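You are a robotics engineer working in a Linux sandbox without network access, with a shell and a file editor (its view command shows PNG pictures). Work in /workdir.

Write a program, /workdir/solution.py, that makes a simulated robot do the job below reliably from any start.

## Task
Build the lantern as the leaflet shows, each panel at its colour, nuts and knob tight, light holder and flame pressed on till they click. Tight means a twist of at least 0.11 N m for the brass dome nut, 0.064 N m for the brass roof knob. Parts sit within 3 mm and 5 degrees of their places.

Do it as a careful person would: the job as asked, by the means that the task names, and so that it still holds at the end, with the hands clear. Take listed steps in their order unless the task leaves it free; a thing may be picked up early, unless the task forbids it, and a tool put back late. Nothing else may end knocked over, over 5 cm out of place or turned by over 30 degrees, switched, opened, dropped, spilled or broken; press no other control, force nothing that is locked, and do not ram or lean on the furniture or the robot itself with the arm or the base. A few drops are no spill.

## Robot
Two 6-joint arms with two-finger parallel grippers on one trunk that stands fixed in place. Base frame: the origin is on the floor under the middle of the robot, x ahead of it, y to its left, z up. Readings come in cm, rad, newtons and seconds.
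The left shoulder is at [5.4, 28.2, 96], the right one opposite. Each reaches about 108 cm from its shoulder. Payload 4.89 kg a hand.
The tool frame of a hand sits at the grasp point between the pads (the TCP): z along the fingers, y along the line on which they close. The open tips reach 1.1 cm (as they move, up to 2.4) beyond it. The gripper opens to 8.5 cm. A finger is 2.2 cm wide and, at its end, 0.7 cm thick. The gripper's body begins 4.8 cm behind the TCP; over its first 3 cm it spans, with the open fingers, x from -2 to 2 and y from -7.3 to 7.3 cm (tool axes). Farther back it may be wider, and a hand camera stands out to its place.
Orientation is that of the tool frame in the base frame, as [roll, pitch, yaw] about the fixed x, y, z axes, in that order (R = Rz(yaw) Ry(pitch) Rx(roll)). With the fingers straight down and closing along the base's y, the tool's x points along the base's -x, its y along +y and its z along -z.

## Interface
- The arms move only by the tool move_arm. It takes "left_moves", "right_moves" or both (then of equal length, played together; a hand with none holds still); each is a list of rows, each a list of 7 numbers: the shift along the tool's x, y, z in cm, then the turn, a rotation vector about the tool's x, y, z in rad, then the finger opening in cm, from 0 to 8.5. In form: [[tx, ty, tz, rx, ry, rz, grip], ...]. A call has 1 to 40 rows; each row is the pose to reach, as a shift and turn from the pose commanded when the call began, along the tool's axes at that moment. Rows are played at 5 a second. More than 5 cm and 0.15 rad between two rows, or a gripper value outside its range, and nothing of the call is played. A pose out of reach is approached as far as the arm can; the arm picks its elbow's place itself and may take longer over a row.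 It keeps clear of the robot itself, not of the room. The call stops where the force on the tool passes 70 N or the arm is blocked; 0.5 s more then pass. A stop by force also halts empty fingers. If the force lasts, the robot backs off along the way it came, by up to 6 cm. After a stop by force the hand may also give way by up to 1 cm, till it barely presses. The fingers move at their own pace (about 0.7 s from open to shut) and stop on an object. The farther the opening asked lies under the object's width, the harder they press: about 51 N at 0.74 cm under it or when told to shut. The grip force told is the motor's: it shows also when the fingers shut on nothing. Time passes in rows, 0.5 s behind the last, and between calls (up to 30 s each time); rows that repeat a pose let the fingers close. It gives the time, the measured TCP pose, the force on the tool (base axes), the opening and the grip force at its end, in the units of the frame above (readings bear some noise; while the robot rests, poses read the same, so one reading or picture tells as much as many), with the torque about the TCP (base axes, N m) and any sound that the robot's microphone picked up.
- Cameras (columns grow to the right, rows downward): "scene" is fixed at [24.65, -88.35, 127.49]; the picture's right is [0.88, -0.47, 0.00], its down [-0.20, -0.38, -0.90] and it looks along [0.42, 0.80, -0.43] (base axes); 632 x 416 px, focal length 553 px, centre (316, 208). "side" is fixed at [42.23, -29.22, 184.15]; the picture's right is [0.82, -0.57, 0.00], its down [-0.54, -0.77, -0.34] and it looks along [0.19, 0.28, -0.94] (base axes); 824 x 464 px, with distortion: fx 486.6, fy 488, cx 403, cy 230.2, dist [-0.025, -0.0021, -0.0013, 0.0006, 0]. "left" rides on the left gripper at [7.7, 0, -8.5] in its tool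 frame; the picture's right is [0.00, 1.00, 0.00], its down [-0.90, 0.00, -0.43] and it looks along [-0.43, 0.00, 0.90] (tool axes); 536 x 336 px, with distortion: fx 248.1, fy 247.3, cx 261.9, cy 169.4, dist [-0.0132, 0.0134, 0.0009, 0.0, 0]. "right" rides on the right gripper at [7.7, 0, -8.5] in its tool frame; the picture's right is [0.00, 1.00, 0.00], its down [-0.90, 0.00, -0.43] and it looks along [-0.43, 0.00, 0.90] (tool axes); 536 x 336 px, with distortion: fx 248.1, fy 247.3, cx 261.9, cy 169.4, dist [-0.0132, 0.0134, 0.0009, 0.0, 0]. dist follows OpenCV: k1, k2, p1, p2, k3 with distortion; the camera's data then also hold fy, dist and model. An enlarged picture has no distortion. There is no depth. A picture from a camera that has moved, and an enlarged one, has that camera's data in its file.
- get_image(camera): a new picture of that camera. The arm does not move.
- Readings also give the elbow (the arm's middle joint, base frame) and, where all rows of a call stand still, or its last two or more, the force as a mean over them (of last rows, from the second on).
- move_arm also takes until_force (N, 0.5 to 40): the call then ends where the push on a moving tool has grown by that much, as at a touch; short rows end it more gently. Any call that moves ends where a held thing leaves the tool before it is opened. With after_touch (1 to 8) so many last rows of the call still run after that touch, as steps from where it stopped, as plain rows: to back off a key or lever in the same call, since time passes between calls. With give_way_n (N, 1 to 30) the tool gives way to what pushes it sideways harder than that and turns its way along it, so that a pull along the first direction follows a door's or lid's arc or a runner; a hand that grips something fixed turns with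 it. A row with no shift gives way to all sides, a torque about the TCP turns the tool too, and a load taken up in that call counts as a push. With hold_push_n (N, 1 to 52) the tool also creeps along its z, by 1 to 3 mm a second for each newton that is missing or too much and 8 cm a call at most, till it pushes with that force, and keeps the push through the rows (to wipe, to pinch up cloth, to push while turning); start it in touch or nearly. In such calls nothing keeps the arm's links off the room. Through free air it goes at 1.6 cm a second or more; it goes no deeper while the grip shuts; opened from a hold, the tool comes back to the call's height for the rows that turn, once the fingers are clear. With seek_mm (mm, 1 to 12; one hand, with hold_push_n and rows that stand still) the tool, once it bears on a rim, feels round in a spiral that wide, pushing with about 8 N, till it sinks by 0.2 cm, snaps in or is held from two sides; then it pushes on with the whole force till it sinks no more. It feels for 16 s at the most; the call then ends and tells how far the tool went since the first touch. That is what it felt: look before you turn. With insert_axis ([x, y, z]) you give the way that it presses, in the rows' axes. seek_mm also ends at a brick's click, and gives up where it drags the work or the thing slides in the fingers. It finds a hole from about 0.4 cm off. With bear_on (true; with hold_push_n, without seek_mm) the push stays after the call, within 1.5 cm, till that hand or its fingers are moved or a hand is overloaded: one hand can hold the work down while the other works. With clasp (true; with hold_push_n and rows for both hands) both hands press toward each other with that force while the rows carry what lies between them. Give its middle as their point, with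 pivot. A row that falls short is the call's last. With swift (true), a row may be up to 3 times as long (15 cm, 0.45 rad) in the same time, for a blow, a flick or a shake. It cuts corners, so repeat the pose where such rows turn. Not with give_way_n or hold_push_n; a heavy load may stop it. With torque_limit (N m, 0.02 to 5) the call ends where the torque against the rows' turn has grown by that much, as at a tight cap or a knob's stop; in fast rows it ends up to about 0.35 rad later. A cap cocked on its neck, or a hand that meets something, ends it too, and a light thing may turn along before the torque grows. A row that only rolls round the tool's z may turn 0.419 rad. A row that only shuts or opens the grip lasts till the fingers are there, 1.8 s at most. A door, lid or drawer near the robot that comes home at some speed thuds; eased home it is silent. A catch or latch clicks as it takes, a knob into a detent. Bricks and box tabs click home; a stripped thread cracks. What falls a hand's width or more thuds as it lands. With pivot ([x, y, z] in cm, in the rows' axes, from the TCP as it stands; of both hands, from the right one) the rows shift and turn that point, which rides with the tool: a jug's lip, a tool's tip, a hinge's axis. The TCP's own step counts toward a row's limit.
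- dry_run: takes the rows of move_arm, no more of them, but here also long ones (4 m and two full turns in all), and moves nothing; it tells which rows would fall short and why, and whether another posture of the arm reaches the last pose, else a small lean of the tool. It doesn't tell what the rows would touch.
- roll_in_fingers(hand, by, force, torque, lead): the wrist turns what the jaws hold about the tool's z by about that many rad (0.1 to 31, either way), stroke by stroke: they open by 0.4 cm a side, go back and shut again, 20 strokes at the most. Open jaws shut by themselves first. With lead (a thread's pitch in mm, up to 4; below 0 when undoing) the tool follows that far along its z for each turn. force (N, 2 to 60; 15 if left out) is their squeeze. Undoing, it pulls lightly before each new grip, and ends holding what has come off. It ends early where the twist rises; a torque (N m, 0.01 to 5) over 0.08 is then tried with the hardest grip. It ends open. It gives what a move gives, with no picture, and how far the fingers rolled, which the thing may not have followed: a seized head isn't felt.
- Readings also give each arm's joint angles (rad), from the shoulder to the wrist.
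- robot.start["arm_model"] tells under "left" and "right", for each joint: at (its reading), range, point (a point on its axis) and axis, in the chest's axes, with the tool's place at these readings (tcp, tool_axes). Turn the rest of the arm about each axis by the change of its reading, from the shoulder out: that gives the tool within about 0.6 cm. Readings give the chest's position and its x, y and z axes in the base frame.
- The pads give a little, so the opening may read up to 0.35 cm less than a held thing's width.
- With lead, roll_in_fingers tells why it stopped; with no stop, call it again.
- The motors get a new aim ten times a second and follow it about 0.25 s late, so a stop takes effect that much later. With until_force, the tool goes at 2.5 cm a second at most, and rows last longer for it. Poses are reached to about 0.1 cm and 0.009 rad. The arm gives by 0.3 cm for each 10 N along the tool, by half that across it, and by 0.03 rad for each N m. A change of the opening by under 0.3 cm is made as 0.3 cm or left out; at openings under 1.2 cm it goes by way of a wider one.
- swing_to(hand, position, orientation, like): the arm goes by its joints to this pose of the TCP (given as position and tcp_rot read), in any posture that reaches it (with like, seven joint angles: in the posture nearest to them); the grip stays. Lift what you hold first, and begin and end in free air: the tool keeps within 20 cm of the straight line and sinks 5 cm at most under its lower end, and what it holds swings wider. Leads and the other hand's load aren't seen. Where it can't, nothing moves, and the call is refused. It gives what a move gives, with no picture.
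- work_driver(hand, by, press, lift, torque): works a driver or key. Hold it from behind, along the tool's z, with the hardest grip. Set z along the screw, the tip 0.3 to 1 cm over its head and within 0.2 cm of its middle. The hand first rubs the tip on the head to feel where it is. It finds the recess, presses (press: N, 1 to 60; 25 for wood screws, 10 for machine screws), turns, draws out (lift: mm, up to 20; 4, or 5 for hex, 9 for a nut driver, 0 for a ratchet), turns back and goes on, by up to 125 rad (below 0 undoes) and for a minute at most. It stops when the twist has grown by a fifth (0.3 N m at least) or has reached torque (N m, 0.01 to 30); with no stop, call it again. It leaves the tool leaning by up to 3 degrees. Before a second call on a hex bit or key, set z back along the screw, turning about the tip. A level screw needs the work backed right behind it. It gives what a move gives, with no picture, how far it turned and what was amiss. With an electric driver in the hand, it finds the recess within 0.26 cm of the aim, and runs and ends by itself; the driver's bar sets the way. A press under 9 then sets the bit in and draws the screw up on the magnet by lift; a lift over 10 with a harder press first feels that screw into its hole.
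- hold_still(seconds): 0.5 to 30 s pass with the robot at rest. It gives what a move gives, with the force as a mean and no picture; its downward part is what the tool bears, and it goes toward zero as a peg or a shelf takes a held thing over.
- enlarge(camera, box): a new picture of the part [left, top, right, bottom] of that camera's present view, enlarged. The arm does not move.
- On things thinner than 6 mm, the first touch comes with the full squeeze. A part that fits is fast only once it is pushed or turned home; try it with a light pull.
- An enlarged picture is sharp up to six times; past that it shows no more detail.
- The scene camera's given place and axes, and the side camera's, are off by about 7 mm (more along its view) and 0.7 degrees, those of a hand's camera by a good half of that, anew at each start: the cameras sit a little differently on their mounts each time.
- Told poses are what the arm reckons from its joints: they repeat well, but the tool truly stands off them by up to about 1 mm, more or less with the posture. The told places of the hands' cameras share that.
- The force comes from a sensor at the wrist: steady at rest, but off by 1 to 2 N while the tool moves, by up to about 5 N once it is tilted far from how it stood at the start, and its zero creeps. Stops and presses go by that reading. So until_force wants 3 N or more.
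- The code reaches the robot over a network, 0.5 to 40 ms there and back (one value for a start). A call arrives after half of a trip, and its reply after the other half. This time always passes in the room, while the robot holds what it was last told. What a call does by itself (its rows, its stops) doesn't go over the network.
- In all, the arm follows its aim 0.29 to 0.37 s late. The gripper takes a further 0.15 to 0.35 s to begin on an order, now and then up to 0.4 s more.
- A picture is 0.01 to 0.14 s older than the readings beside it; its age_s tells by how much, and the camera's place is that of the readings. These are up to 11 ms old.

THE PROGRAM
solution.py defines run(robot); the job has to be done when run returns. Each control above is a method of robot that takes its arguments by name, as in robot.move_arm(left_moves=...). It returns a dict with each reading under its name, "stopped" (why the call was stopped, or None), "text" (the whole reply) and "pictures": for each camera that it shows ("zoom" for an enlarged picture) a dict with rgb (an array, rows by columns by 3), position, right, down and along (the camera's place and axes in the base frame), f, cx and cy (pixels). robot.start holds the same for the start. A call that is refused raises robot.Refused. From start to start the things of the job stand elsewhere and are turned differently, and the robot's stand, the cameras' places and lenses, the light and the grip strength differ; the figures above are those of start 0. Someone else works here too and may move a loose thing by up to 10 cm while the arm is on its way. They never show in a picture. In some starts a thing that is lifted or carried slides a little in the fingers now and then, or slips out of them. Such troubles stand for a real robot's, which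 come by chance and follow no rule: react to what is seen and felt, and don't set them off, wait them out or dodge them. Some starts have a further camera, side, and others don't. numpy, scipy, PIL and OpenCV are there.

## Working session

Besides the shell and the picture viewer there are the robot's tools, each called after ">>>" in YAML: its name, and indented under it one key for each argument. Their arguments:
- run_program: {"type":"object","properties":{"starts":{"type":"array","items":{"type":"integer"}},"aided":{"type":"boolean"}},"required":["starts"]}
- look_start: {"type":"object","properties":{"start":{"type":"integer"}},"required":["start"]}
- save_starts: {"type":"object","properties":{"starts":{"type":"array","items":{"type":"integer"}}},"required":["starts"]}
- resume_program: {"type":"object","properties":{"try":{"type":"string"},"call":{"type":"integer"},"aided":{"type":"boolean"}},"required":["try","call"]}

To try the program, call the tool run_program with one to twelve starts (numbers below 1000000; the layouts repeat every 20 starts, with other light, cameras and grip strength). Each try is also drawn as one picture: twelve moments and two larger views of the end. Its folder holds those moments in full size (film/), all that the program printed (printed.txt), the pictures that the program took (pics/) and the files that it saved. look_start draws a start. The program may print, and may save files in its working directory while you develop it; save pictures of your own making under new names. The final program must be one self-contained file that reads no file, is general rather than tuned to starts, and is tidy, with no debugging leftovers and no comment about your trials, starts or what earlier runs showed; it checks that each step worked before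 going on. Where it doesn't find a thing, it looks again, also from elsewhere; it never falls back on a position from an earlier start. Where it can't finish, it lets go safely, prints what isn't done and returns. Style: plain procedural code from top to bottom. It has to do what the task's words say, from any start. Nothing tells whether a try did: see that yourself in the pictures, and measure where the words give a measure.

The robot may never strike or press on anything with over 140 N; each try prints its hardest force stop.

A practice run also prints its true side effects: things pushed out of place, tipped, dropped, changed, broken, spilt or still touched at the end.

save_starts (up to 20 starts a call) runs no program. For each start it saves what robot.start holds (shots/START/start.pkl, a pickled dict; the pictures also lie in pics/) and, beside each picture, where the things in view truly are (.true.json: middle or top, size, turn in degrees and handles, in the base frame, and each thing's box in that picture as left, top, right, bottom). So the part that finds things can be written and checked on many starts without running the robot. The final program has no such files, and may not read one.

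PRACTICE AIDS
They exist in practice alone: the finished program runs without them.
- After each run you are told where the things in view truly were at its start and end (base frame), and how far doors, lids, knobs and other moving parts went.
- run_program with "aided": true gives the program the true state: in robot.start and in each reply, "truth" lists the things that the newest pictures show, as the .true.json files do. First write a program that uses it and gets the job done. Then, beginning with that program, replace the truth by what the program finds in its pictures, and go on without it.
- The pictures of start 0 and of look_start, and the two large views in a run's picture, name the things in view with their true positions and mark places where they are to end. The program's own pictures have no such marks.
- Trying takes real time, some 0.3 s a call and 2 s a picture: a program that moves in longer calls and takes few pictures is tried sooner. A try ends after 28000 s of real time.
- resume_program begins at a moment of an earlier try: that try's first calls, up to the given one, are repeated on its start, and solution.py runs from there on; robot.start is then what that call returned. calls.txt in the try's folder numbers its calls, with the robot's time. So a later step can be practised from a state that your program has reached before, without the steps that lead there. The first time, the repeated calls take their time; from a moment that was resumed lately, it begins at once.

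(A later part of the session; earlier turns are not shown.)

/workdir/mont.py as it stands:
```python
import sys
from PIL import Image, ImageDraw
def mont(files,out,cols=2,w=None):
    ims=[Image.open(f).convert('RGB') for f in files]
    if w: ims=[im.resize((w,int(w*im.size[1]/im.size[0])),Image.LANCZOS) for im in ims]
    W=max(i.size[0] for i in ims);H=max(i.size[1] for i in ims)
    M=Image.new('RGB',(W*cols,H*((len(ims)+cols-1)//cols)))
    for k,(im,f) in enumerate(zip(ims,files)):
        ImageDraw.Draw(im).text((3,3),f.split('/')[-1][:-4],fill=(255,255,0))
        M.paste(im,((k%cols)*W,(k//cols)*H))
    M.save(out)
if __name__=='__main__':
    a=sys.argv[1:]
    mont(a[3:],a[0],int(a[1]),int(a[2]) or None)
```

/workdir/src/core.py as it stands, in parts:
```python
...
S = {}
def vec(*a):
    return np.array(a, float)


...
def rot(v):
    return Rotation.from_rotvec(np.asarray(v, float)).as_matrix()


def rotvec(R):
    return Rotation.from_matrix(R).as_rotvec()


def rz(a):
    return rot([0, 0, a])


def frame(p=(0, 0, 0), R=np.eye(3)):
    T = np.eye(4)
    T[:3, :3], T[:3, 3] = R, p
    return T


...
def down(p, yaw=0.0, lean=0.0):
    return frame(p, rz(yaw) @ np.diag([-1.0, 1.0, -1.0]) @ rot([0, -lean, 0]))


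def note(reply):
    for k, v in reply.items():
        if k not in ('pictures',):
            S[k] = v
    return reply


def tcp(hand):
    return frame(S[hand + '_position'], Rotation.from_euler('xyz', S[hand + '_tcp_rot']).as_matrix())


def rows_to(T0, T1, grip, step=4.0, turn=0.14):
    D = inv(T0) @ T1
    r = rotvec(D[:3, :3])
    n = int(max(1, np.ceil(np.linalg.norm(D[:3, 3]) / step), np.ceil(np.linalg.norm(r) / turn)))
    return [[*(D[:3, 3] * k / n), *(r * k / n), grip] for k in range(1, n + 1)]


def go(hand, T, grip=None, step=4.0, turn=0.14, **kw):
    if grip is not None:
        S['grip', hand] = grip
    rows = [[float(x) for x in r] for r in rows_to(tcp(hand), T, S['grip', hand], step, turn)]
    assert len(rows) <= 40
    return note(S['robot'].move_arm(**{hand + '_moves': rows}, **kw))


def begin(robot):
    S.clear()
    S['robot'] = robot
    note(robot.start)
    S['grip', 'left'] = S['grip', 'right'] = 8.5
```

View /tmp/a.png

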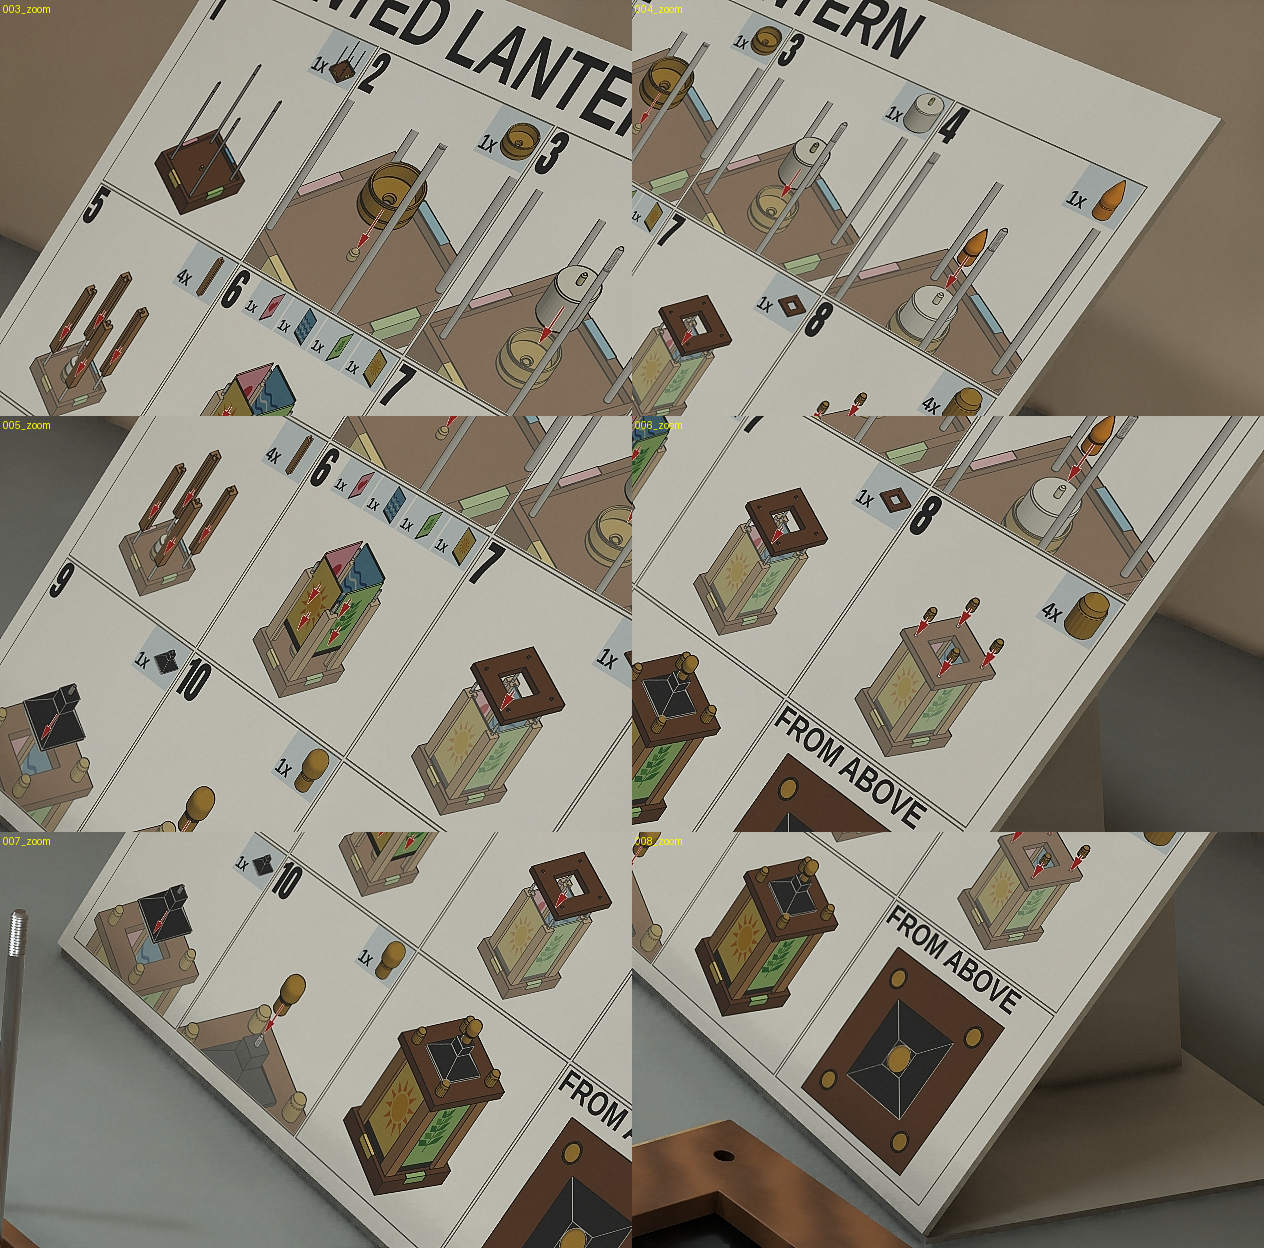

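View /tmp/b.png

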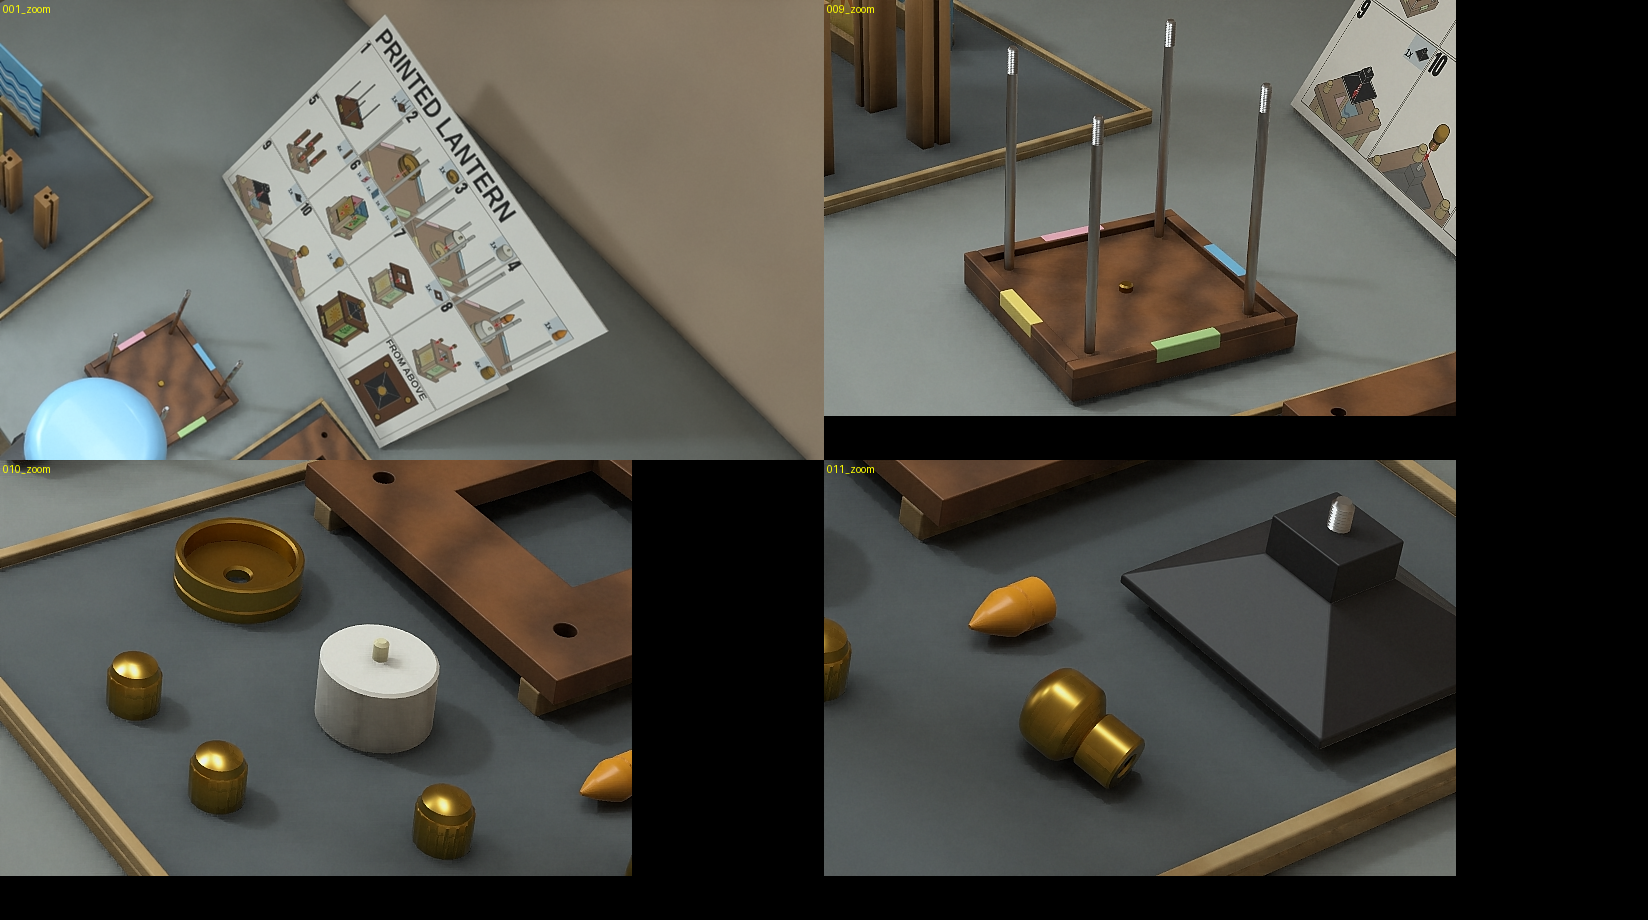

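```bash
cd /workdir; rm /tmp/a.png /tmp/b.png; P=runs/003_start0/pics; f(){ for i in "$@"; do printf "$P/%03d_zoom.png " $i; done; }; python3 mont.py /tmp/a.png 3 0 $(f 2 4 7 9 11 13 15 18 20 29 34 36); python3 mont.py /tmp/b.png 3 0 $(f 56 57 58 71 72 74 76 77 80 86 87 88)
```

```text
(no output)
```

View /tmp/a.png

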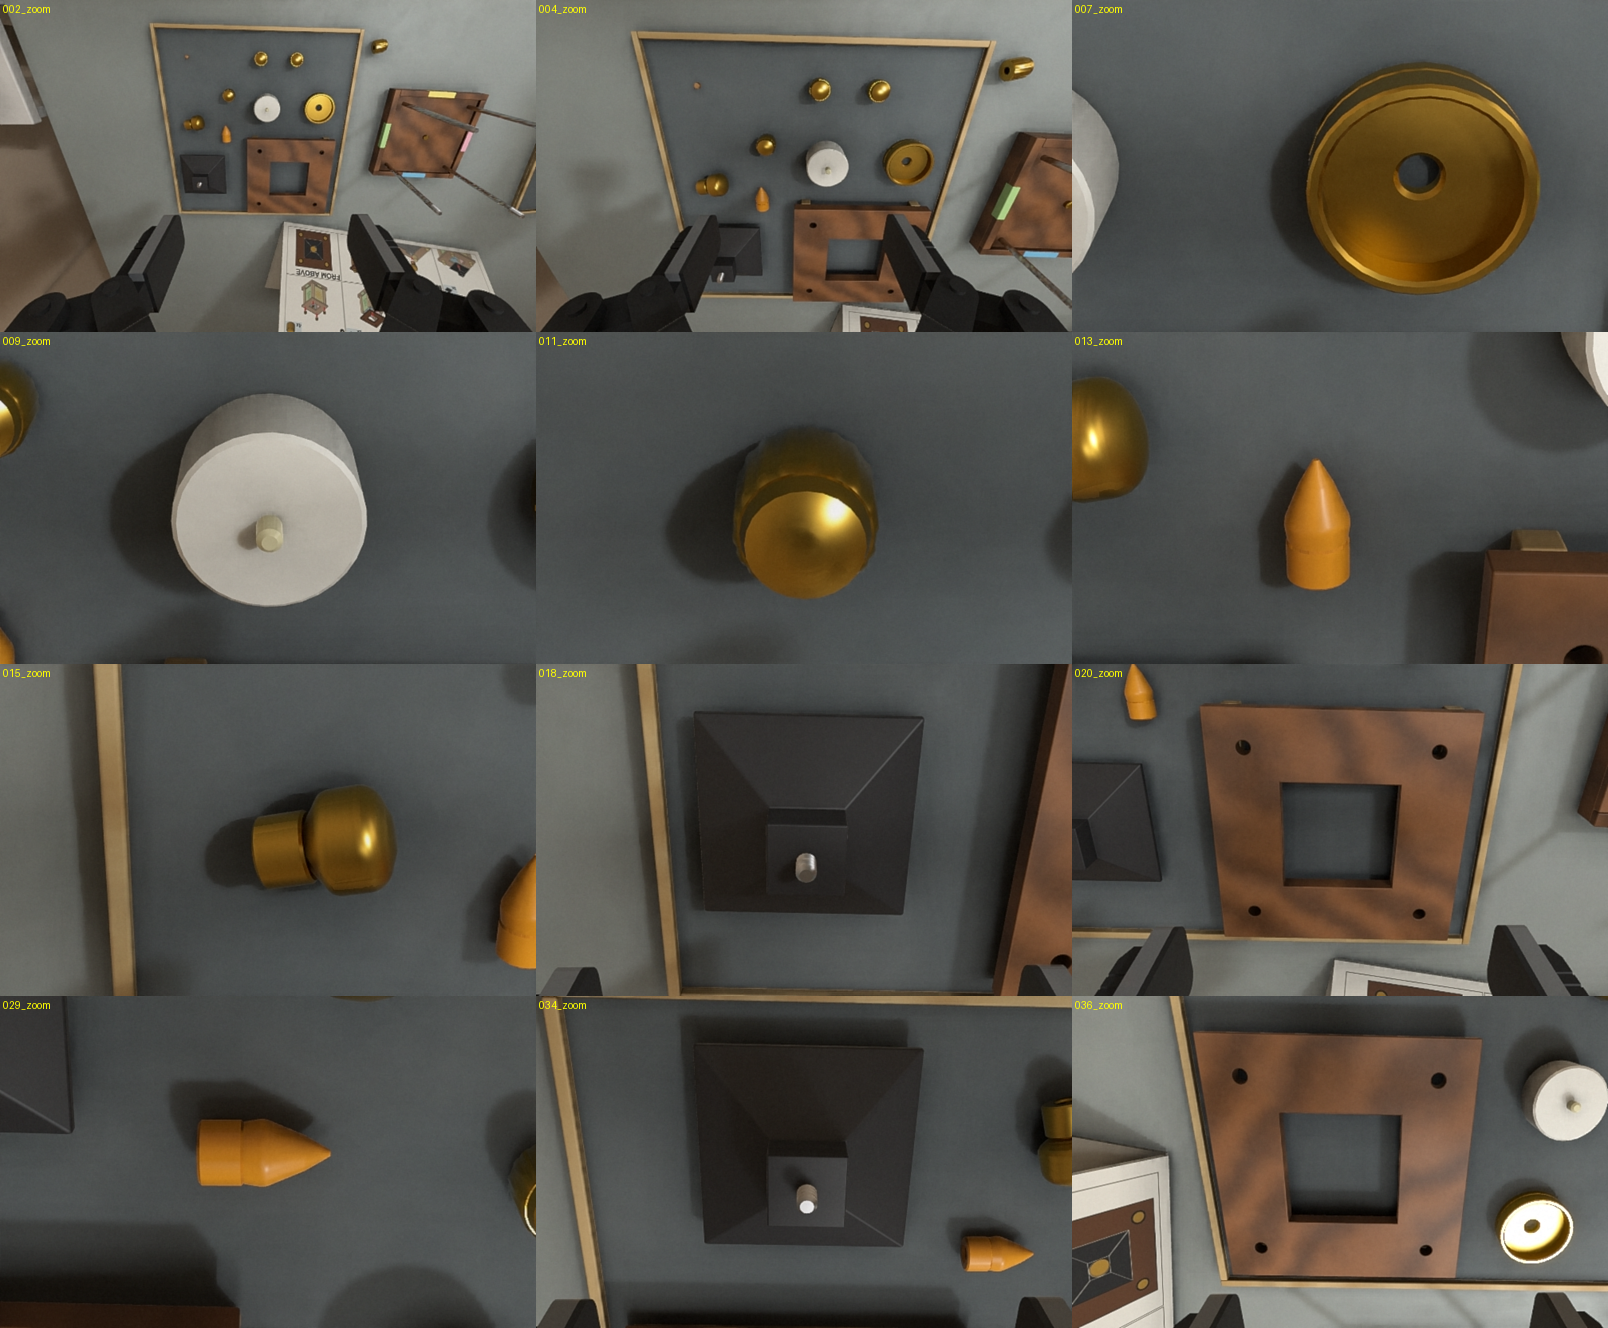

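View /tmp/b.png

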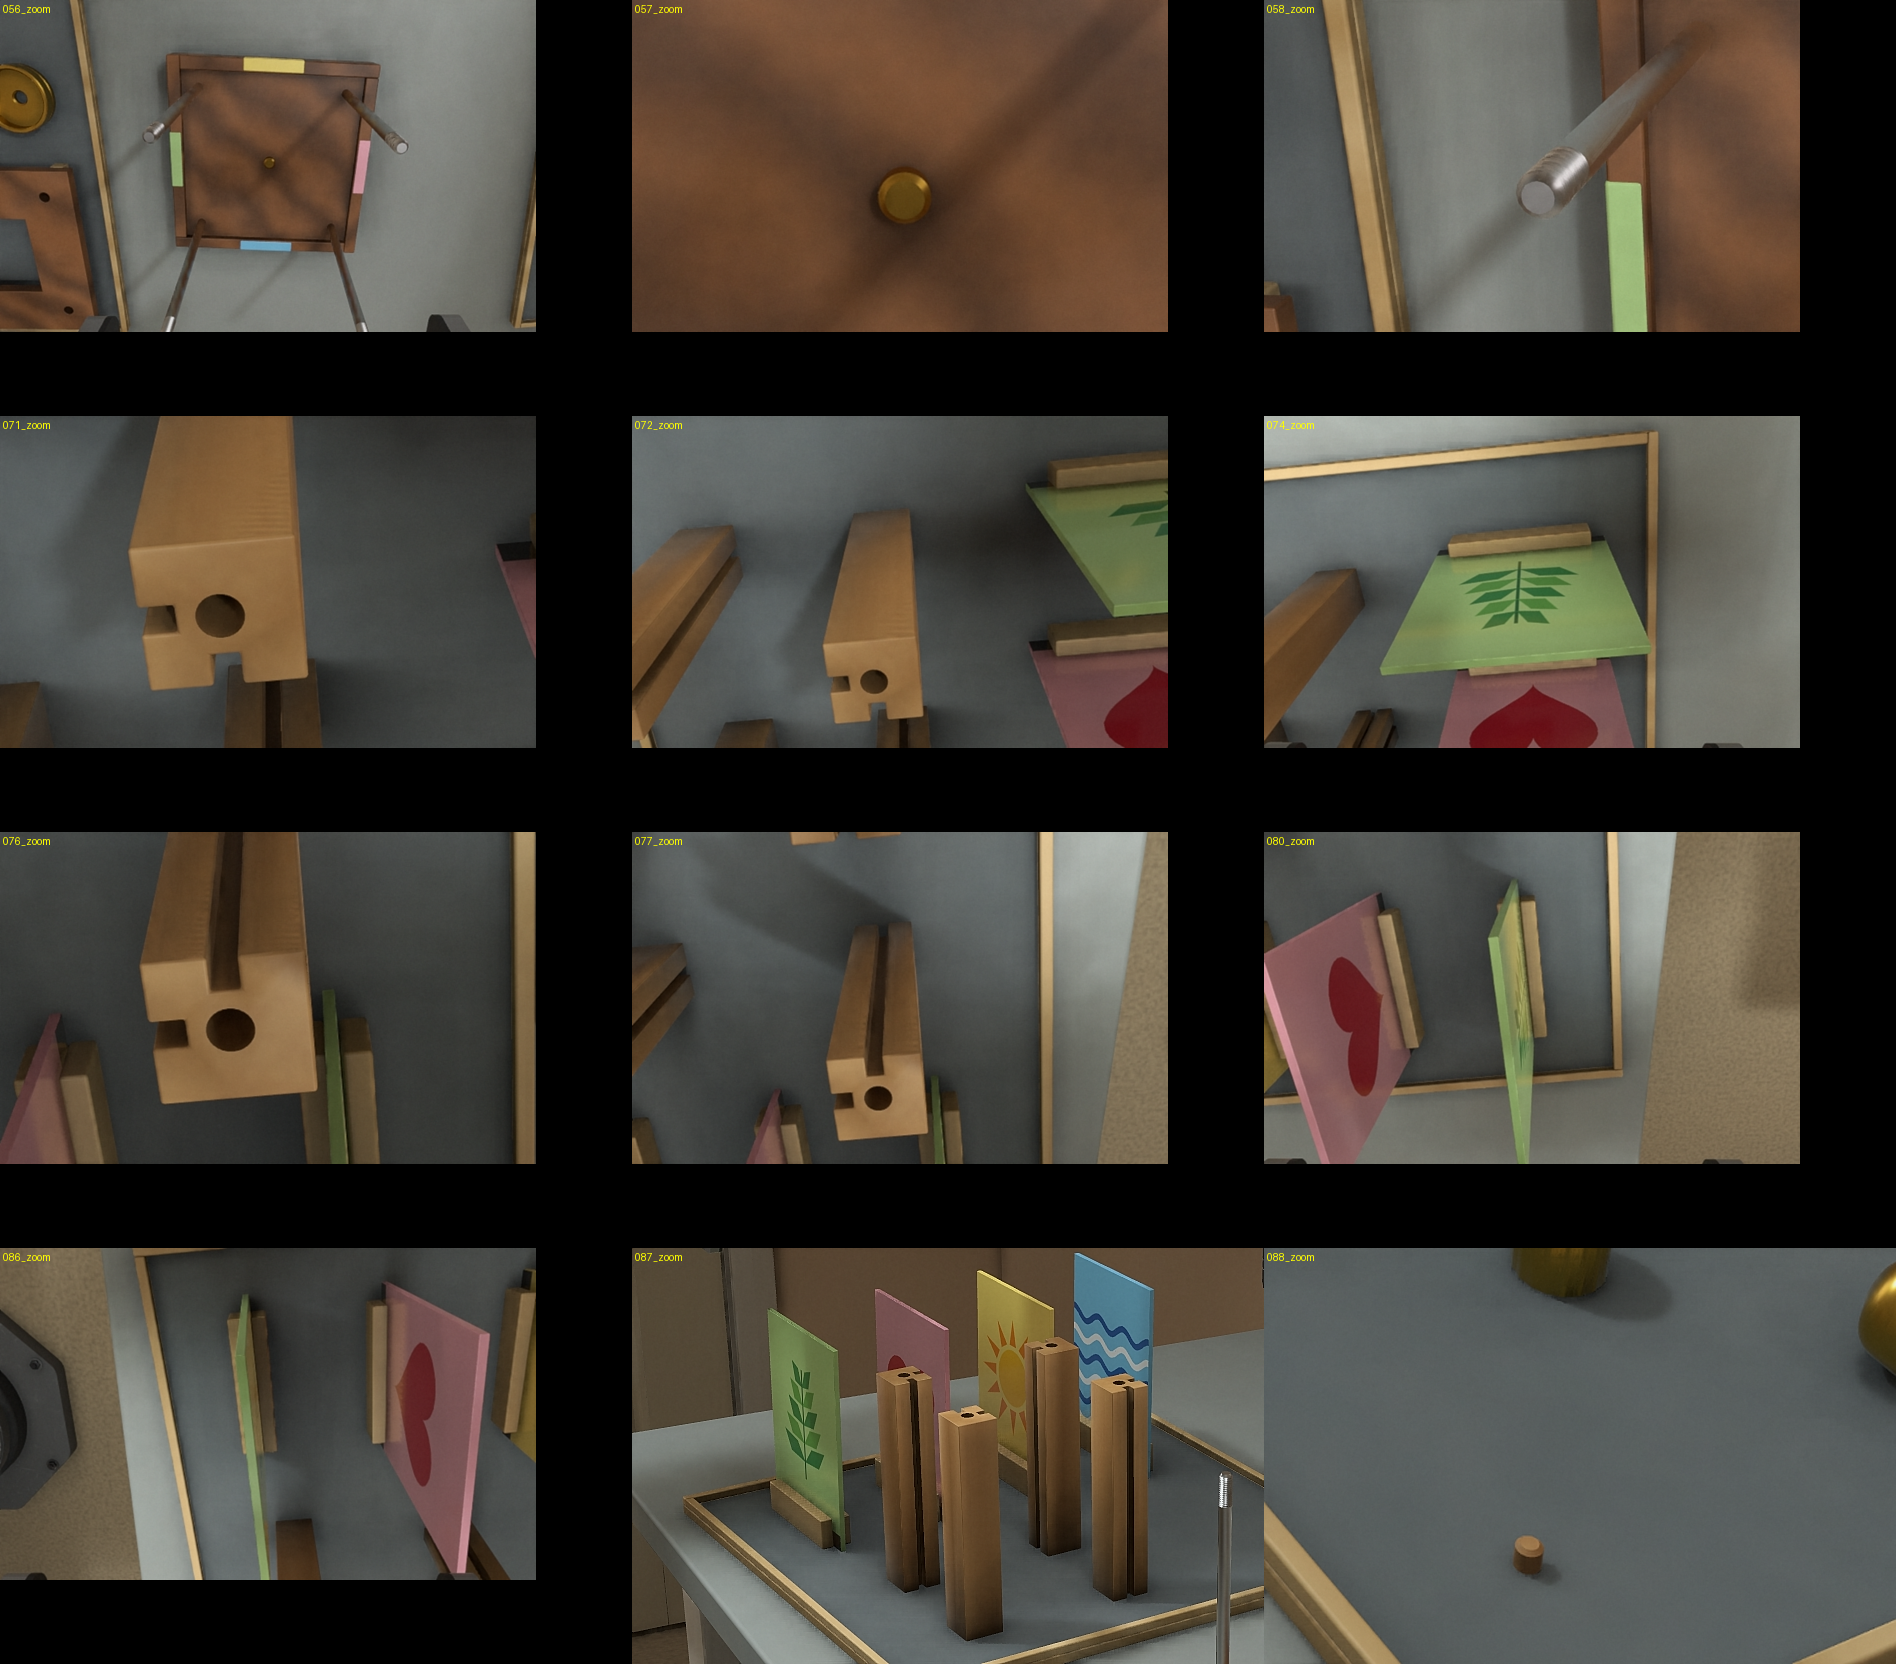

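```bash
cd /workdir
cat > dev/x2.py <<'E'

LOG=[]
def P(*a): LOG.append(' '.join(str(x) for x in a))
def cmd(hand,T,**k):
    C=S['C']
    rows=[[float(x) for x in r] for r in rows_to(C,T,S['grip',hand],k.pop('step',4))]
    rows+=[rows[-1]]*k.pop('rep',0)
    r=note(S['robot'].move_arm(**{hand+'_moves':rows},**k)); S['C']=T
    M=tcp(hand)
    P('cmd',np.round(T[:3,3],2),'err',np.round(M[:3,3]-T[:3,3],2),np.round(1000*rotvec(M[:3,:3]@T[:3,:3].T)),S[hand+'_joint angles'],r['stopped'],S['time'])
def run(robot):
    np.set_printoptions(suppress=True,linewidth=200)
    begin(robot); h='right'
    S['C']=tcp(h)
    cmd(h,down([70,-25,100]))
    cmd(h,down([70,-25,100]),rep=4)
    for k in range(1,6): cmd(h,down([70+.04*k,-25,100]))
    for k in range(4,-2,-1): cmd(h,down([70+.04*k,-25,100]))
    for k in range(1,6): cmd(h,down([70,-25+.04*k,100]))
    for k in range(4,-2,-1): cmd(h,down([70,-25+.04*k,100]))
    for k in range(1,6): cmd(h,down([70,-25,100-.3*k]))
    for k in range(1,6): cmd(h,down([70,-25,98.5],0,0.003*k))
    for k in range(4,-3,-1): cmd(h,down([70,-25,98.5],0,0.003*k))
    for k in range(1,6): cmd(h,down([70,-25,98.5],0.003*k))
    for k in range(3):
        cmd(h,down([75,-28,104],.5)); cmd(h,down([70,-25,100])); cmd(h,down([70,-25,98]),step=.5)
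    go(h,down([61,-10,100]))
    for g in (8.5,7,5,3,1.5,0):
        go(h,down([61,-10,78]),g); go(h,tcp(h),g)
        r=go(h,down([61,-10,74.5]),step=.3,until_force=4)
        P('touch',g,S[h+'_gripper_width'],S[h+'_position'],S[h+'_force'],r['stopped'])
        robot.enlarge(camera=h,box=[130,170,400,336])
    P(r['text'])
    # drag the base by its front rim
    R=rz(np.radians(-3)); c=vec(74.2,-12.2,0)
    a=np.radians(-3)+np.pi/2
    go(h,down([61,-10,95]),3)
    go(h,down(c+R@vec(-6.6,0,97),a),2.5)
    go(h,down(c+R@vec(-6.6,0,78),a),2.5)
    r=go(h,down(c+R@vec(-6.6,0,76),a),2.5,step=.3,until_force=4); P(S[h+'_position'],r['stopped'])
    go(h,frame([0,0,.1])@tcp(h))
    go(h,tcp(h),0); P('w',S[h+'_gripper_width'],S[h+'_gripper_force']); r=note(robot.hold_still(seconds=1)); P(S[h+'_mean force'])
    go(h,frame([0,0,.5])@tcp(h)); r=note(robot.hold_still(seconds=1)); P('lifted',S[h+'_mean force'],S[h+'_wrist_torque'])
    go(h,frame([0,0,-.5])@tcp(h))
    r=go(h,frame([-7,2,0])@tcp(h),step=1); P(S[h+'_force'],r['stopped'])
    go(h,tcp(h),2.5); go(h,frame([0,0,22])@tcp(h))
    r=robot.get_image(camera='scene'); P([t for t in r['truth'] if 'base' in t['name']])
    open('log.txt','w').write('\n'.join(LOG))
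E
cat src/core.py dev/x2.py > solution.py
```

```text
(no output)
```

>>> run_program:
  starts: [0]
  aided: true

```text
start 0: the program ran to its end; ended at 105 s after 94 calls; force stops 1, the hardest at 70 N; side effects: none; picture: runs/004_start0/film.png
truly, at the start (base frame, cm): lantern base middle [74.2, -12.2, 81.9], turned -93.0 degrees; grooved corner post middle [64.6, 19.3, 80.6], turned -84.0 degrees; yellow sun panel middle [75.8, 30.4, 80.5], turned -84.0 degrees; grooved corner post middle [65.2, 12.3, 80.6], turned 6.0 degrees; green leaf panel middle [62.2, 29.1, 80.5], turned -84.0 degrees; grooved corner post middle [73.5, 20.1, 80.6], turned 96.0 degrees; blue wave panel middle [82.5, 31.1, 80.5], turned -84.0 degrees; grooved corner post middle [74.2, 13.2, 80.6], turned -84.0 degrees; pink heart panel middle [69.0, 29.7, 80.5], turned -84.0 degrees; battery tea light middle [69.5, -37.5, 76.1], turned -92.0 degrees; lantern top frame middle [81.4, -33.8, 76.1], turned -92.0 degrees; lantern roof middle [81.0, -48.3, 77.0], turned -92.0 degrees; brass dome nut middle [61.2, -21.6, 74.9], turned -169.0 degrees; brass dome nut middle [62.9, -33.3, 75.5], turned -92.0 degrees; brass dome nut middle [62.7, -38.3, 75.5], turned -92.0 degrees; brass dome nut middle [67.7, -43.1, 75.5], turned -150.0 degrees
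truly, at the end (base frame, cm): lantern base middle [74.2, -12.2, 81.9], turned -93.0 degrees; grooved corner post middle [64.6, 19.3, 80.6], turned -84.0 degrees; yellow sun panel middle [75.8, 30.4, 80.5], turned -84.0 degrees; grooved corner post middle [65.2, 12.3, 80.6], turned 6.0 degrees; green leaf panel middle [62.2, 29.1, 80.5], turned -84.0 degrees; grooved corner post middle [73.5, 20.1, 80.6], turned 96.0 degrees; blue wave panel middle [82.5, 31.1, 80.5], turned -84.0 degrees; grooved corner post middle [74.2, 13.2, 80.6], turned -84.0 degrees; pink heart panel middle [69.0, 29.7, 80.5], turned -84.0 degrees; battery tea light middle [69.5, -37.5, 76.1], turned -92.0 degrees; lantern top frame middle [81.4, -33.8, 76.1], turned -92.0 degrees; lantern roof middle [81.0, -48.3, 77.0], turned -92.0 degrees; brass dome nut middle [61.2, -21.6, 74.9], turned -169.0 degrees; brass dome nut middle [62.9, -33.3, 75.5], turned -92.0 degrees; brass dome nut middle [62.7, -38.3, 75.5], turned -92.0 degrees; brass dome nut middle [67.7, -43.1, 75.5], turned -150.0 degrees
```

```bash
cd /workdir; cat $(ls -d runs/*/ | tail -1)log.txt | grep -v "^left\|^chest"
```

```text
cmd [ 70. -25. 100.] err [-0.01 -0.01 -0.11] [ 2.  2. -2.] [0.056, 0.415, 0.0, 1.433, 1.847, 1.569, 0.058] None 2.0
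cmd [ 70. -25. 100.] err [-0.03  0.   -0.06] [ 2. -0. -2.] [0.056, 0.415, 0.0, 1.433, 1.848, 1.569, 0.058] None 3.7
cmd [ 70.04 -25.   100.  ] err [-0.07  0.   -0.06] [ 2. -0. -2.] [0.056, 0.415, 0.0, 1.433, 1.848, 1.569, 0.058] None 4.5
cmd [ 70.08 -25.   100.  ] err [ 0.02  0.05 -0.02] [ 1. -0. -2.] [0.056, 0.417, 0.0, 1.429, 1.847, 1.569, 0.058] None 5.4
cmd [ 70.12 -25.   100.  ] err [-0.02  0.05 -0.04] [ 2. -0. -2.] [0.056, 0.417, 0.0, 1.429, 1.847, 1.569, 0.058] None 6.3
cmd [ 70.16 -25.   100.  ] err [ 0.    0.   -0.05] [ 2. -0. -2.] [0.056, 0.419, 0.0, 1.426, 1.845, 1.569, 0.058] None 7.1
cmd [ 70.2 -25.  100. ] err [-0.05  0.   -0.05] [ 2. -0. -2.] [0.056, 0.419, 0.0, 1.426, 1.845, 1.569, 0.058] None 8.0
cmd [ 70.16 -25.   100.  ] err [-0.01  0.   -0.05] [ 2. -0. -2.] [0.056, 0.419, 0.0, 1.426, 1.845, 1.569, 0.058] None 8.8
cmd [ 70.12 -25.   100.  ] err [ 0.03  0.   -0.05] [ 2. -0. -2.] [0.056, 0.419, 0.0, 1.426, 1.845, 1.569, 0.058] None 9.7
cmd [ 70.08 -25.   100.  ] err [ 0.    0.07 -0.02] [ 1. -0. -2.] [0.056, 0.417, 0.0, 1.429, 1.847, 1.571, 0.058] None 10.6
cmd [ 70.04 -25.   100.  ] err [ 0.01 -0.02 -0.06] [ 2. -0. -2.] [0.054, 0.415, 0.0, 1.431, 1.847, 1.569, 0.056] None 11.4
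cmd [ 70. -25. 100.] err [-0.04 -0.01 -0.05] [ 1. -0. -2.] [0.056, 0.414, 0.0, 1.435, 1.848, 1.571, 0.058] None 12.3
cmd [ 69.96 -25.   100.  ] err [ 0.   -0.01 -0.04] [ 2. -0. -2.] [0.056, 0.414, 0.0, 1.435, 1.848, 1.569, 0.058] None 13.1
cmd [ 70.   -24.96 100.  ] err [-0.04 -0.05 -0.04] [ 2. -0. -2.] [0.056, 0.414, 0.0, 1.435, 1.848, 1.569, 0.058] None 14.0
cmd [ 70.   -24.92 100.  ] err [-0.01  0.04 -0.03] [ 1. -0. -2.] [0.058, 0.415, 0.0, 1.431, 1.847, 1.571, 0.059] None 14.8
cmd [ 70.   -24.88 100.  ] err [-0.01 -0.01 -0.03] [ 2. -0. -2.] [0.058, 0.415, 0.0, 1.431, 1.847, 1.569, 0.059] None 15.7
cmd [ 70.   -24.84 100.  ] err [-0.02 -0.05 -0.03] [ 2. -0. -2.] [0.058, 0.415, 0.0, 1.431, 1.847, 1.569, 0.059] None 16.6
cmd [ 70.  -24.8 100. ] err [-0.02  0.06 -0.06] [ 1. -0. -2.] [0.059, 0.415, 0.0, 1.431, 1.847, 1.571, 0.061] None 17.4
cmd [ 70.   -24.84 100.  ] err [-0.02  0.1  -0.05] [ 2. -0. -2.] [0.059, 0.415, 0.0, 1.431, 1.847, 1.569, 0.061] None 18.3
cmd [ 70.   -24.88 100.  ] err [ 0.01 -0.01 -0.04] [ 2. -0. -2.] [0.058, 0.415, 0.0, 1.431, 1.847, 1.569, 0.059] None 19.1
cmd [ 70.   -24.92 100.  ] err [ 0.01  0.04 -0.04] [ 2. -0. -2.] [0.058, 0.415, 0.0, 1.431, 1.847, 1.569, 0.059] None 20.0
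cmd [ 70.   -24.96 100.  ] err [ 0.01  0.08 -0.03] [ 1. -0. -2.] [0.058, 0.415, 0.0, 1.431, 1.847, 1.569, 0.059] None 20.9
cmd [ 70. -25. 100.] err [-0.01  0.03 -0.04] [ 2. -0. -2.] [0.056, 0.414, 0.0, 1.433, 1.848, 1.569, 0.058] None 21.7
cmd [ 70.   -25.04 100.  ] err [-0.01  0.07 -0.03] [ 2. -0. -2.] [0.056, 0.414, 0.0, 1.433, 1.848, 1.569, 0.058] None 22.6
cmd [ 70.  -25.   99.7] err [-0.02  0.01 -0.04] [ 1. -0. -2.] [0.056, 0.417, 0.0, 1.438, 1.855, 1.569, 0.058] None 23.4
cmd [ 70.  -25.   99.4] err [-0.02  0.03 -0.03] [ 2. -0. -2.] [0.056, 0.419, 0.0, 1.443, 1.862, 1.569, 0.058] None 24.3
cmd [ 70.  -25.   99.1] err [-0.03  0.03 -0.02] [ 2. -0. -2.] [0.056, 0.421, 0.0, 1.449, 1.869, 1.569, 0.058] None 25.1
cmd [ 70.  -25.   98.8] err [-0.02  0.05 -0.03] [ 1. -0. -2.] [0.056, 0.422, 0.0, 1.452, 1.874, 1.569, 0.058] None 26.0
cmd [ 70.  -25.   98.5] err [-0.02  0.03 -0.05] [ 1. -0. -2.] [0.056, 0.426, 0.0, 1.457, 1.881, 1.569, 0.058] None 26.9
cmd [ 70.  -25.   98.5] err [-0.01  0.03 -0.04] [ 2.  3. -2.] [0.056, 0.426, 0.0, 1.457, 1.883, 1.569, 0.058] None 27.7
cmd [ 70.  -25.   98.5] err [-0.01  0.02 -0.04] [ 2.  6. -2.] [0.056, 0.426, 0.0, 1.457, 1.883, 1.569, 0.058] None 28.6
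cmd [ 70.  -25.   98.5] err [-0.02  0.03 -0.04] [-4.  2. -2.] [0.058, 0.422, 0.0, 1.464, 1.894, 1.574, 0.059] None 29.4
cmd [ 70.  -25.   98.5] err [-0.02  0.03 -0.03] [-4.  5. -2.] [0.058, 0.422, 0.0, 1.464, 1.894, 1.574, 0.059] None 30.3
cmd [ 70.  -25.   98.5] err [-0.02  0.02 -0.03] [ 5.  3. -2.] [0.054, 0.419, 0.0, 1.47, 1.901, 1.567, 0.056] None 31.1
cmd [ 70.  -25.   98.5] err [-0.02  0.02 -0.03] [ 5. -0. -2.] [0.054, 0.419, 0.0, 1.47, 1.901, 1.567, 0.056] None 32.0
cmd [ 70.  -25.   98.5] err [-0.02  0.02 -0.03] [ 5. -3. -2.] [0.054, 0.419, 0.0, 1.47, 1.901, 1.567, 0.056] None 32.9
cmd [ 70.  -25.   98.5] err [-0.03  0.03 -0.03] [-4. -1. -2.] [0.058, 0.422, 0.0, 1.464, 1.894, 1.574, 0.059] None 33.7
cmd [ 70.  -25.   98.5] err [-0.01  0.03 -0.02] [ 2.  3. -2.] [0.056, 0.426, 0.0, 1.457, 1.881, 1.569, 0.058] None 34.6
cmd [ 70.  -25.   98.5] err [-0.01  0.02 -0.03] [-0.  0. -2.] [0.056, 0.426, 0.0, 1.457, 1.881, 1.571, 0.058] None 35.4
cmd [ 70.  -25.   98.5] err [-0.02  0.03 -0.03] [-0. -3. -2.] [0.056, 0.426, 0.0, 1.457, 1.881, 1.571, 0.058] None 36.3
cmd [ 70.  -25.   98.5] err [-0.02  0.03 -0.03] [-0. -6. -2.] [0.056, 0.426, 0.0, 1.457, 1.881, 1.571, 0.058] None 37.1
cmd [ 70.  -25.   98.5] err [-0.02  0.03 -0.03] [-0. -0. -5.] [0.056, 0.426, 0.0, 1.457, 1.881, 1.571, 0.058] None 38.0
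cmd [ 70.  -25.   98.5] err [-0.02  0.02 -0.03] [-1. -0.  1.] [0.056, 0.426, 0.0, 1.457, 1.881, 1.571, 0.049] None 38.9
cmd [ 70.  -25.   98.5] err [-0.01  0.02 -0.03] [-1. -0. -2.] [0.056, 0.426, 0.0, 1.457, 1.881, 1.571, 0.049] None 39.7
cmd [ 70.  -25.   98.5] err [-0.01  0.02 -0.03] [-1. -0. -5.] [0.056, 0.426, 0.0, 1.457, 1.881, 1.571, 0.049] None 40.6
cmd [ 70.  -25.   98.5] err [-0.02  0.02 -0.03] [-0. -0.  1.] [0.056, 0.426, 0.0, 1.457, 1.881, 1.571, 0.04] None 41.4
cmd [ 75. -28. 104.] err [ 0.    0.04 -0.01] [ 3.  2. -0.] [0.009, 0.497, 0.0, 1.204, 1.7, 1.569, -0.492] None 42.9
cmd [ 70. -25. 100.] err [-0.04  0.05 -0.04] [ 2. -0. -4.] [0.056, 0.415, 0.0, 1.433, 1.847, 1.569, 0.059] None 44.4
cmd [ 70. -25.  98.] err [-0.01  0.06 -0.06] [ 2.  2. -3.] [0.056, 0.429, 0.0, 1.464, 1.894, 1.569, 0.058] None 45.8
cmd [ 75. -28. 104.] err [ 0.01  0.06 -0.05] [3. 2. 3.] [0.009, 0.499, 0.0, 1.204, 1.7, 1.567, -0.494] None 47.3
cmd [ 70. -25. 100.] err [-0.06  0.07 -0.03] [ 2. -0. -1.] [0.056, 0.414, 0.0, 1.435, 1.848, 1.569, 0.058] None 48.7
cmd [ 70. -25.  98.] err [-0.05  0.02 -0.04] [2. 0. 2.] [0.056, 0.428, 0.0, 1.468, 1.895, 1.569, 0.054] None 50.2
cmd [ 75. -28. 104.] err [ 0.01  0.06 -0.02] [ 3.  2. -2.] [0.009, 0.497, 0.0, 1.206, 1.702, 1.567, -0.49] None 51.6
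cmd [ 70. -25. 100.] err [-0.03  0.04 -0.02] [ 2. -0. -1.] [0.056, 0.414, 0.0, 1.435, 1.848, 1.569, 0.056] None 53.1
cmd [ 70. -25.  98.] err [-0.02  0.05 -0.03] [4. 0. 2.] [0.056, 0.429, 0.0, 1.466, 1.895, 1.569, 0.054] None 54.6
touch 8.5 8.53 [60.98, -10.0, 75.01] [-0.4, -0.3, 1.5] stopped in row 12 (right hand): the force on the tool changed by as much as was asked; the commanded pose now lies on the row's line, as far along as the tool got
touch 7 7.05 [60.99, -10.01, 75.57] [0.1, -0.1, 1.3] stopped in row 11 (right hand): the force on the tool changed by as much as was asked; the commanded pose now lies on the row's line, as far along as the tool got
touch 5 5.04 [61.05, -10.04, 76.05] [-0.5, 0.3, 0.8] stopped in row 9 (right hand): the force on the tool changed by as much as was asked; the commanded pose now lies on the row's line, as far along as the tool got
touch 3 3.04 [60.96, -9.97, 76.28] [0.2, 0.0, 0.9] stopped in row 8 (right hand): the force on the tool changed by as much as was asked; the commanded pose now lies on the row's line, as far along as the tool got
touch 1.5 1.51 [61.04, -10.0, 76.37] [-0.2, 0.1, 1.3] stopped in row 8 (right hand): the force on the tool changed by as much as was asked; the commanded pose now lies on the row's line, as far along as the tool got
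touch 0 0.0 [61.01, -10.03, 76.33] [0.2, 0.1, 0.8] stopped in row 8 (right hand): the force on the tool changed by as much as was asked; the commanded pose now lies on the row's line, as far along as the tool got
time: 85.3
right_position: [61.01, -10.03, 76.33]
right_tcp_rot: [-3.138, 0.007, -3.142]
right_force: [0.2, 0.1, 0.8]
right_wrist_torque: [-0.02, -0.02, 0.02]
right_gripper_width: 0.0
right_gripper_force: 37.3
right_joint angles: [0.316, 0.656, 0.0, 1.754, 2.416, 1.576, 0.316]
right_elbow: [30.4, -33.3, 129.72]
right joints allow a turn about the tool's z of: [2.618, -3.316]
stopped in row 8 (right hand): the force on the tool changed by as much as was asked; the commanded pose now lies on the row's line, as far along as the tool got
[67.76, -11.74, 81.25] stopped in row 3 (right hand): the force on the tool changed by as much as was asked; the commanded pose now lies on the row's line, as far along as the tool got
w 0.0 40.7
[-0.19, -0.36, -0.27]
lifted [-0.07, 0.03, -0.29] [-0.04, 0.0, 0.0]
[0.2, -0.1, -0.4] None
[{'name': 'lantern base', 'centre': [74.2, -12.2, 81.9], 'size': [14.0, 14.0, 15.7], 'yaw': -93.0, 'tilt': 0, 'foot_top_z': [74.0, 89.7]}]
```

```bash
cd /workdir
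cat > dev/x3.py <<'E'

import pickle
LOG=[]
def P(*a): LOG.append(' '.join(str(x) for x in a))
def run(robot):
    np.set_printoptions(suppress=True,linewidth=200)
    begin(robot); h='right'
    cam=robot.start['pictures']['scene']; out=[]
    p=vec(55,-30,100)
    d=p-cam['position']; a=np.arctan2(d[1],d[0])
    lean=np.arctan2(-d[2]-10,np.hypot(d[0],d[1]))
    for yaw,g in ((a,8.5),(a,4.5),(a,1),(a-np.pi/2,1)):
        T=down(p,yaw); T[:3,:3]=rot(vec(-np.sin(a),np.cos(a),0)*lean)@T[:3,:3]
        go(h,T,g); go(h,T,g)
        r=robot.enlarge(camera='scene',box=[130,0,450,230]); out.append((tcp(h),r['pictures']['zoom']))
    pickle.dump(out,open('hand.pkl','wb'))
    R=rz(np.radians(-3)); c=vec(74.2,-12.2,0)
    go(h,down(c+R@vec(-5,-5,97),0.7),3)
    r=go(h,down(c+R@vec(-5,-5,88),0.7),3,step=1,until_force=6); P(S[h+'_position'],r['stopped'])
    go(h,tcp(h),0); P('w',S[h+'_gripper_width'],S[h+'_gripper_force']); r=note(robot.hold_still(seconds=1)); P(S[h+'_mean force'],S[h+'_wrist_torque'])
    go(h,frame([0,0,1])@tcp(h)); r=note(robot.hold_still(seconds=1)); P('lifted',S[h+'_mean force'],S[h+'_wrist_torque'])
    go(h,frame([0,0,-1])@tcp(h))
    r=go(h,frame([-7,2,0])@tcp(h),step=1); P(S[h+'_force'],r['stopped'])
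    go(h,tcp(h),2.5); go(h,frame([0,0,10])@tcp(h))
    r=robot.get_image(camera='scene'); P([t for t in r['truth'] if 'base' in t['name']])
    h='left'
    go(h,down([75,30,100],2.6)); go(h,down([80,30,98],2.9)); robot.enlarge(camera=h,box=[130,60,400,260])
    open('log.txt','w').write('\n'.join(LOG))
E
cat src/core.py dev/x3.py > solution.py
```

```text
(no output)
```

>>> run_program:
  starts: [0]
  aided: true

```text
start 0: the program ran to its end; ended at 36 s after 26 calls; force stops 0; side effects: none; picture: runs/005_start0/film.png
truly, at the start (base frame, cm): lantern base middle [74.2, -12.2, 81.9], turned -93.0 degrees; grooved corner post middle [64.6, 19.3, 80.6], turned -84.0 degrees; yellow sun panel middle [75.8, 30.4, 80.5], turned -84.0 degrees; grooved corner post middle [65.2, 12.3, 80.6], turned 6.0 degrees; green leaf panel middle [62.2, 29.1, 80.5], turned -84.0 degrees; grooved corner post middle [73.5, 20.1, 80.6], turned 96.0 degrees; blue wave panel middle [82.5, 31.1, 80.5], turned -84.0 degrees; grooved corner post middle [74.2, 13.2, 80.6], turned -84.0 degrees; pink heart panel middle [69.0, 29.7, 80.5], turned -84.0 degrees; battery tea light middle [69.5, -37.5, 76.1], turned -92.0 degrees; lantern top frame middle [81.4, -33.8, 76.1], turned -92.0 degrees; lantern roof middle [81.0, -48.3, 77.0], turned -92.0 degrees; brass dome nut middle [61.2, -21.6, 74.9], turned -169.0 degrees; brass dome nut middle [62.9, -33.3, 75.5], turned -92.0 degrees; brass dome nut middle [62.7, -38.3, 75.5], turned -92.0 degrees; brass dome nut middle [67.7, -43.1, 75.5], turned -150.0 degrees
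truly, at the end (base frame, cm): lantern base middle [68.4, -12.0, 81.9], turned -111.0 degrees; grooved corner post middle [64.6, 19.3, 80.6], turned -84.0 degrees; yellow sun panel middle [75.8, 30.4, 80.5], turned -84.0 degrees; grooved corner post middle [65.2, 12.3, 80.6], turned 6.0 degrees; green leaf panel middle [62.2, 29.1, 80.5], turned -84.0 degrees; grooved corner post middle [73.5, 20.1, 80.6], turned 96.0 degrees; blue wave panel middle [82.5, 31.1, 80.5], turned -84.0 degrees; grooved corner post middle [74.2, 13.2, 80.6], turned -84.0 degrees; pink heart panel middle [69.0, 29.7, 80.5], turned -84.0 degrees; battery tea light middle [69.5, -37.5, 76.1], turned -92.0 degrees; lantern top frame middle [81.4, -33.8, 76.1], turned -92.0 degrees; lantern roof middle [81.0, -48.3, 77.0], turned -92.0 degrees; brass dome nut middle [61.2, -21.6, 74.9], turned -169.0 degrees; brass dome nut middle [62.9, -33.3, 75.5], turned -92.0 degrees; brass dome nut middle [62.7, -38.3, 75.5], turned -92.0 degrees; brass dome nut middle [67.7, -43.1, 75.5], turned -150.0 degrees
```

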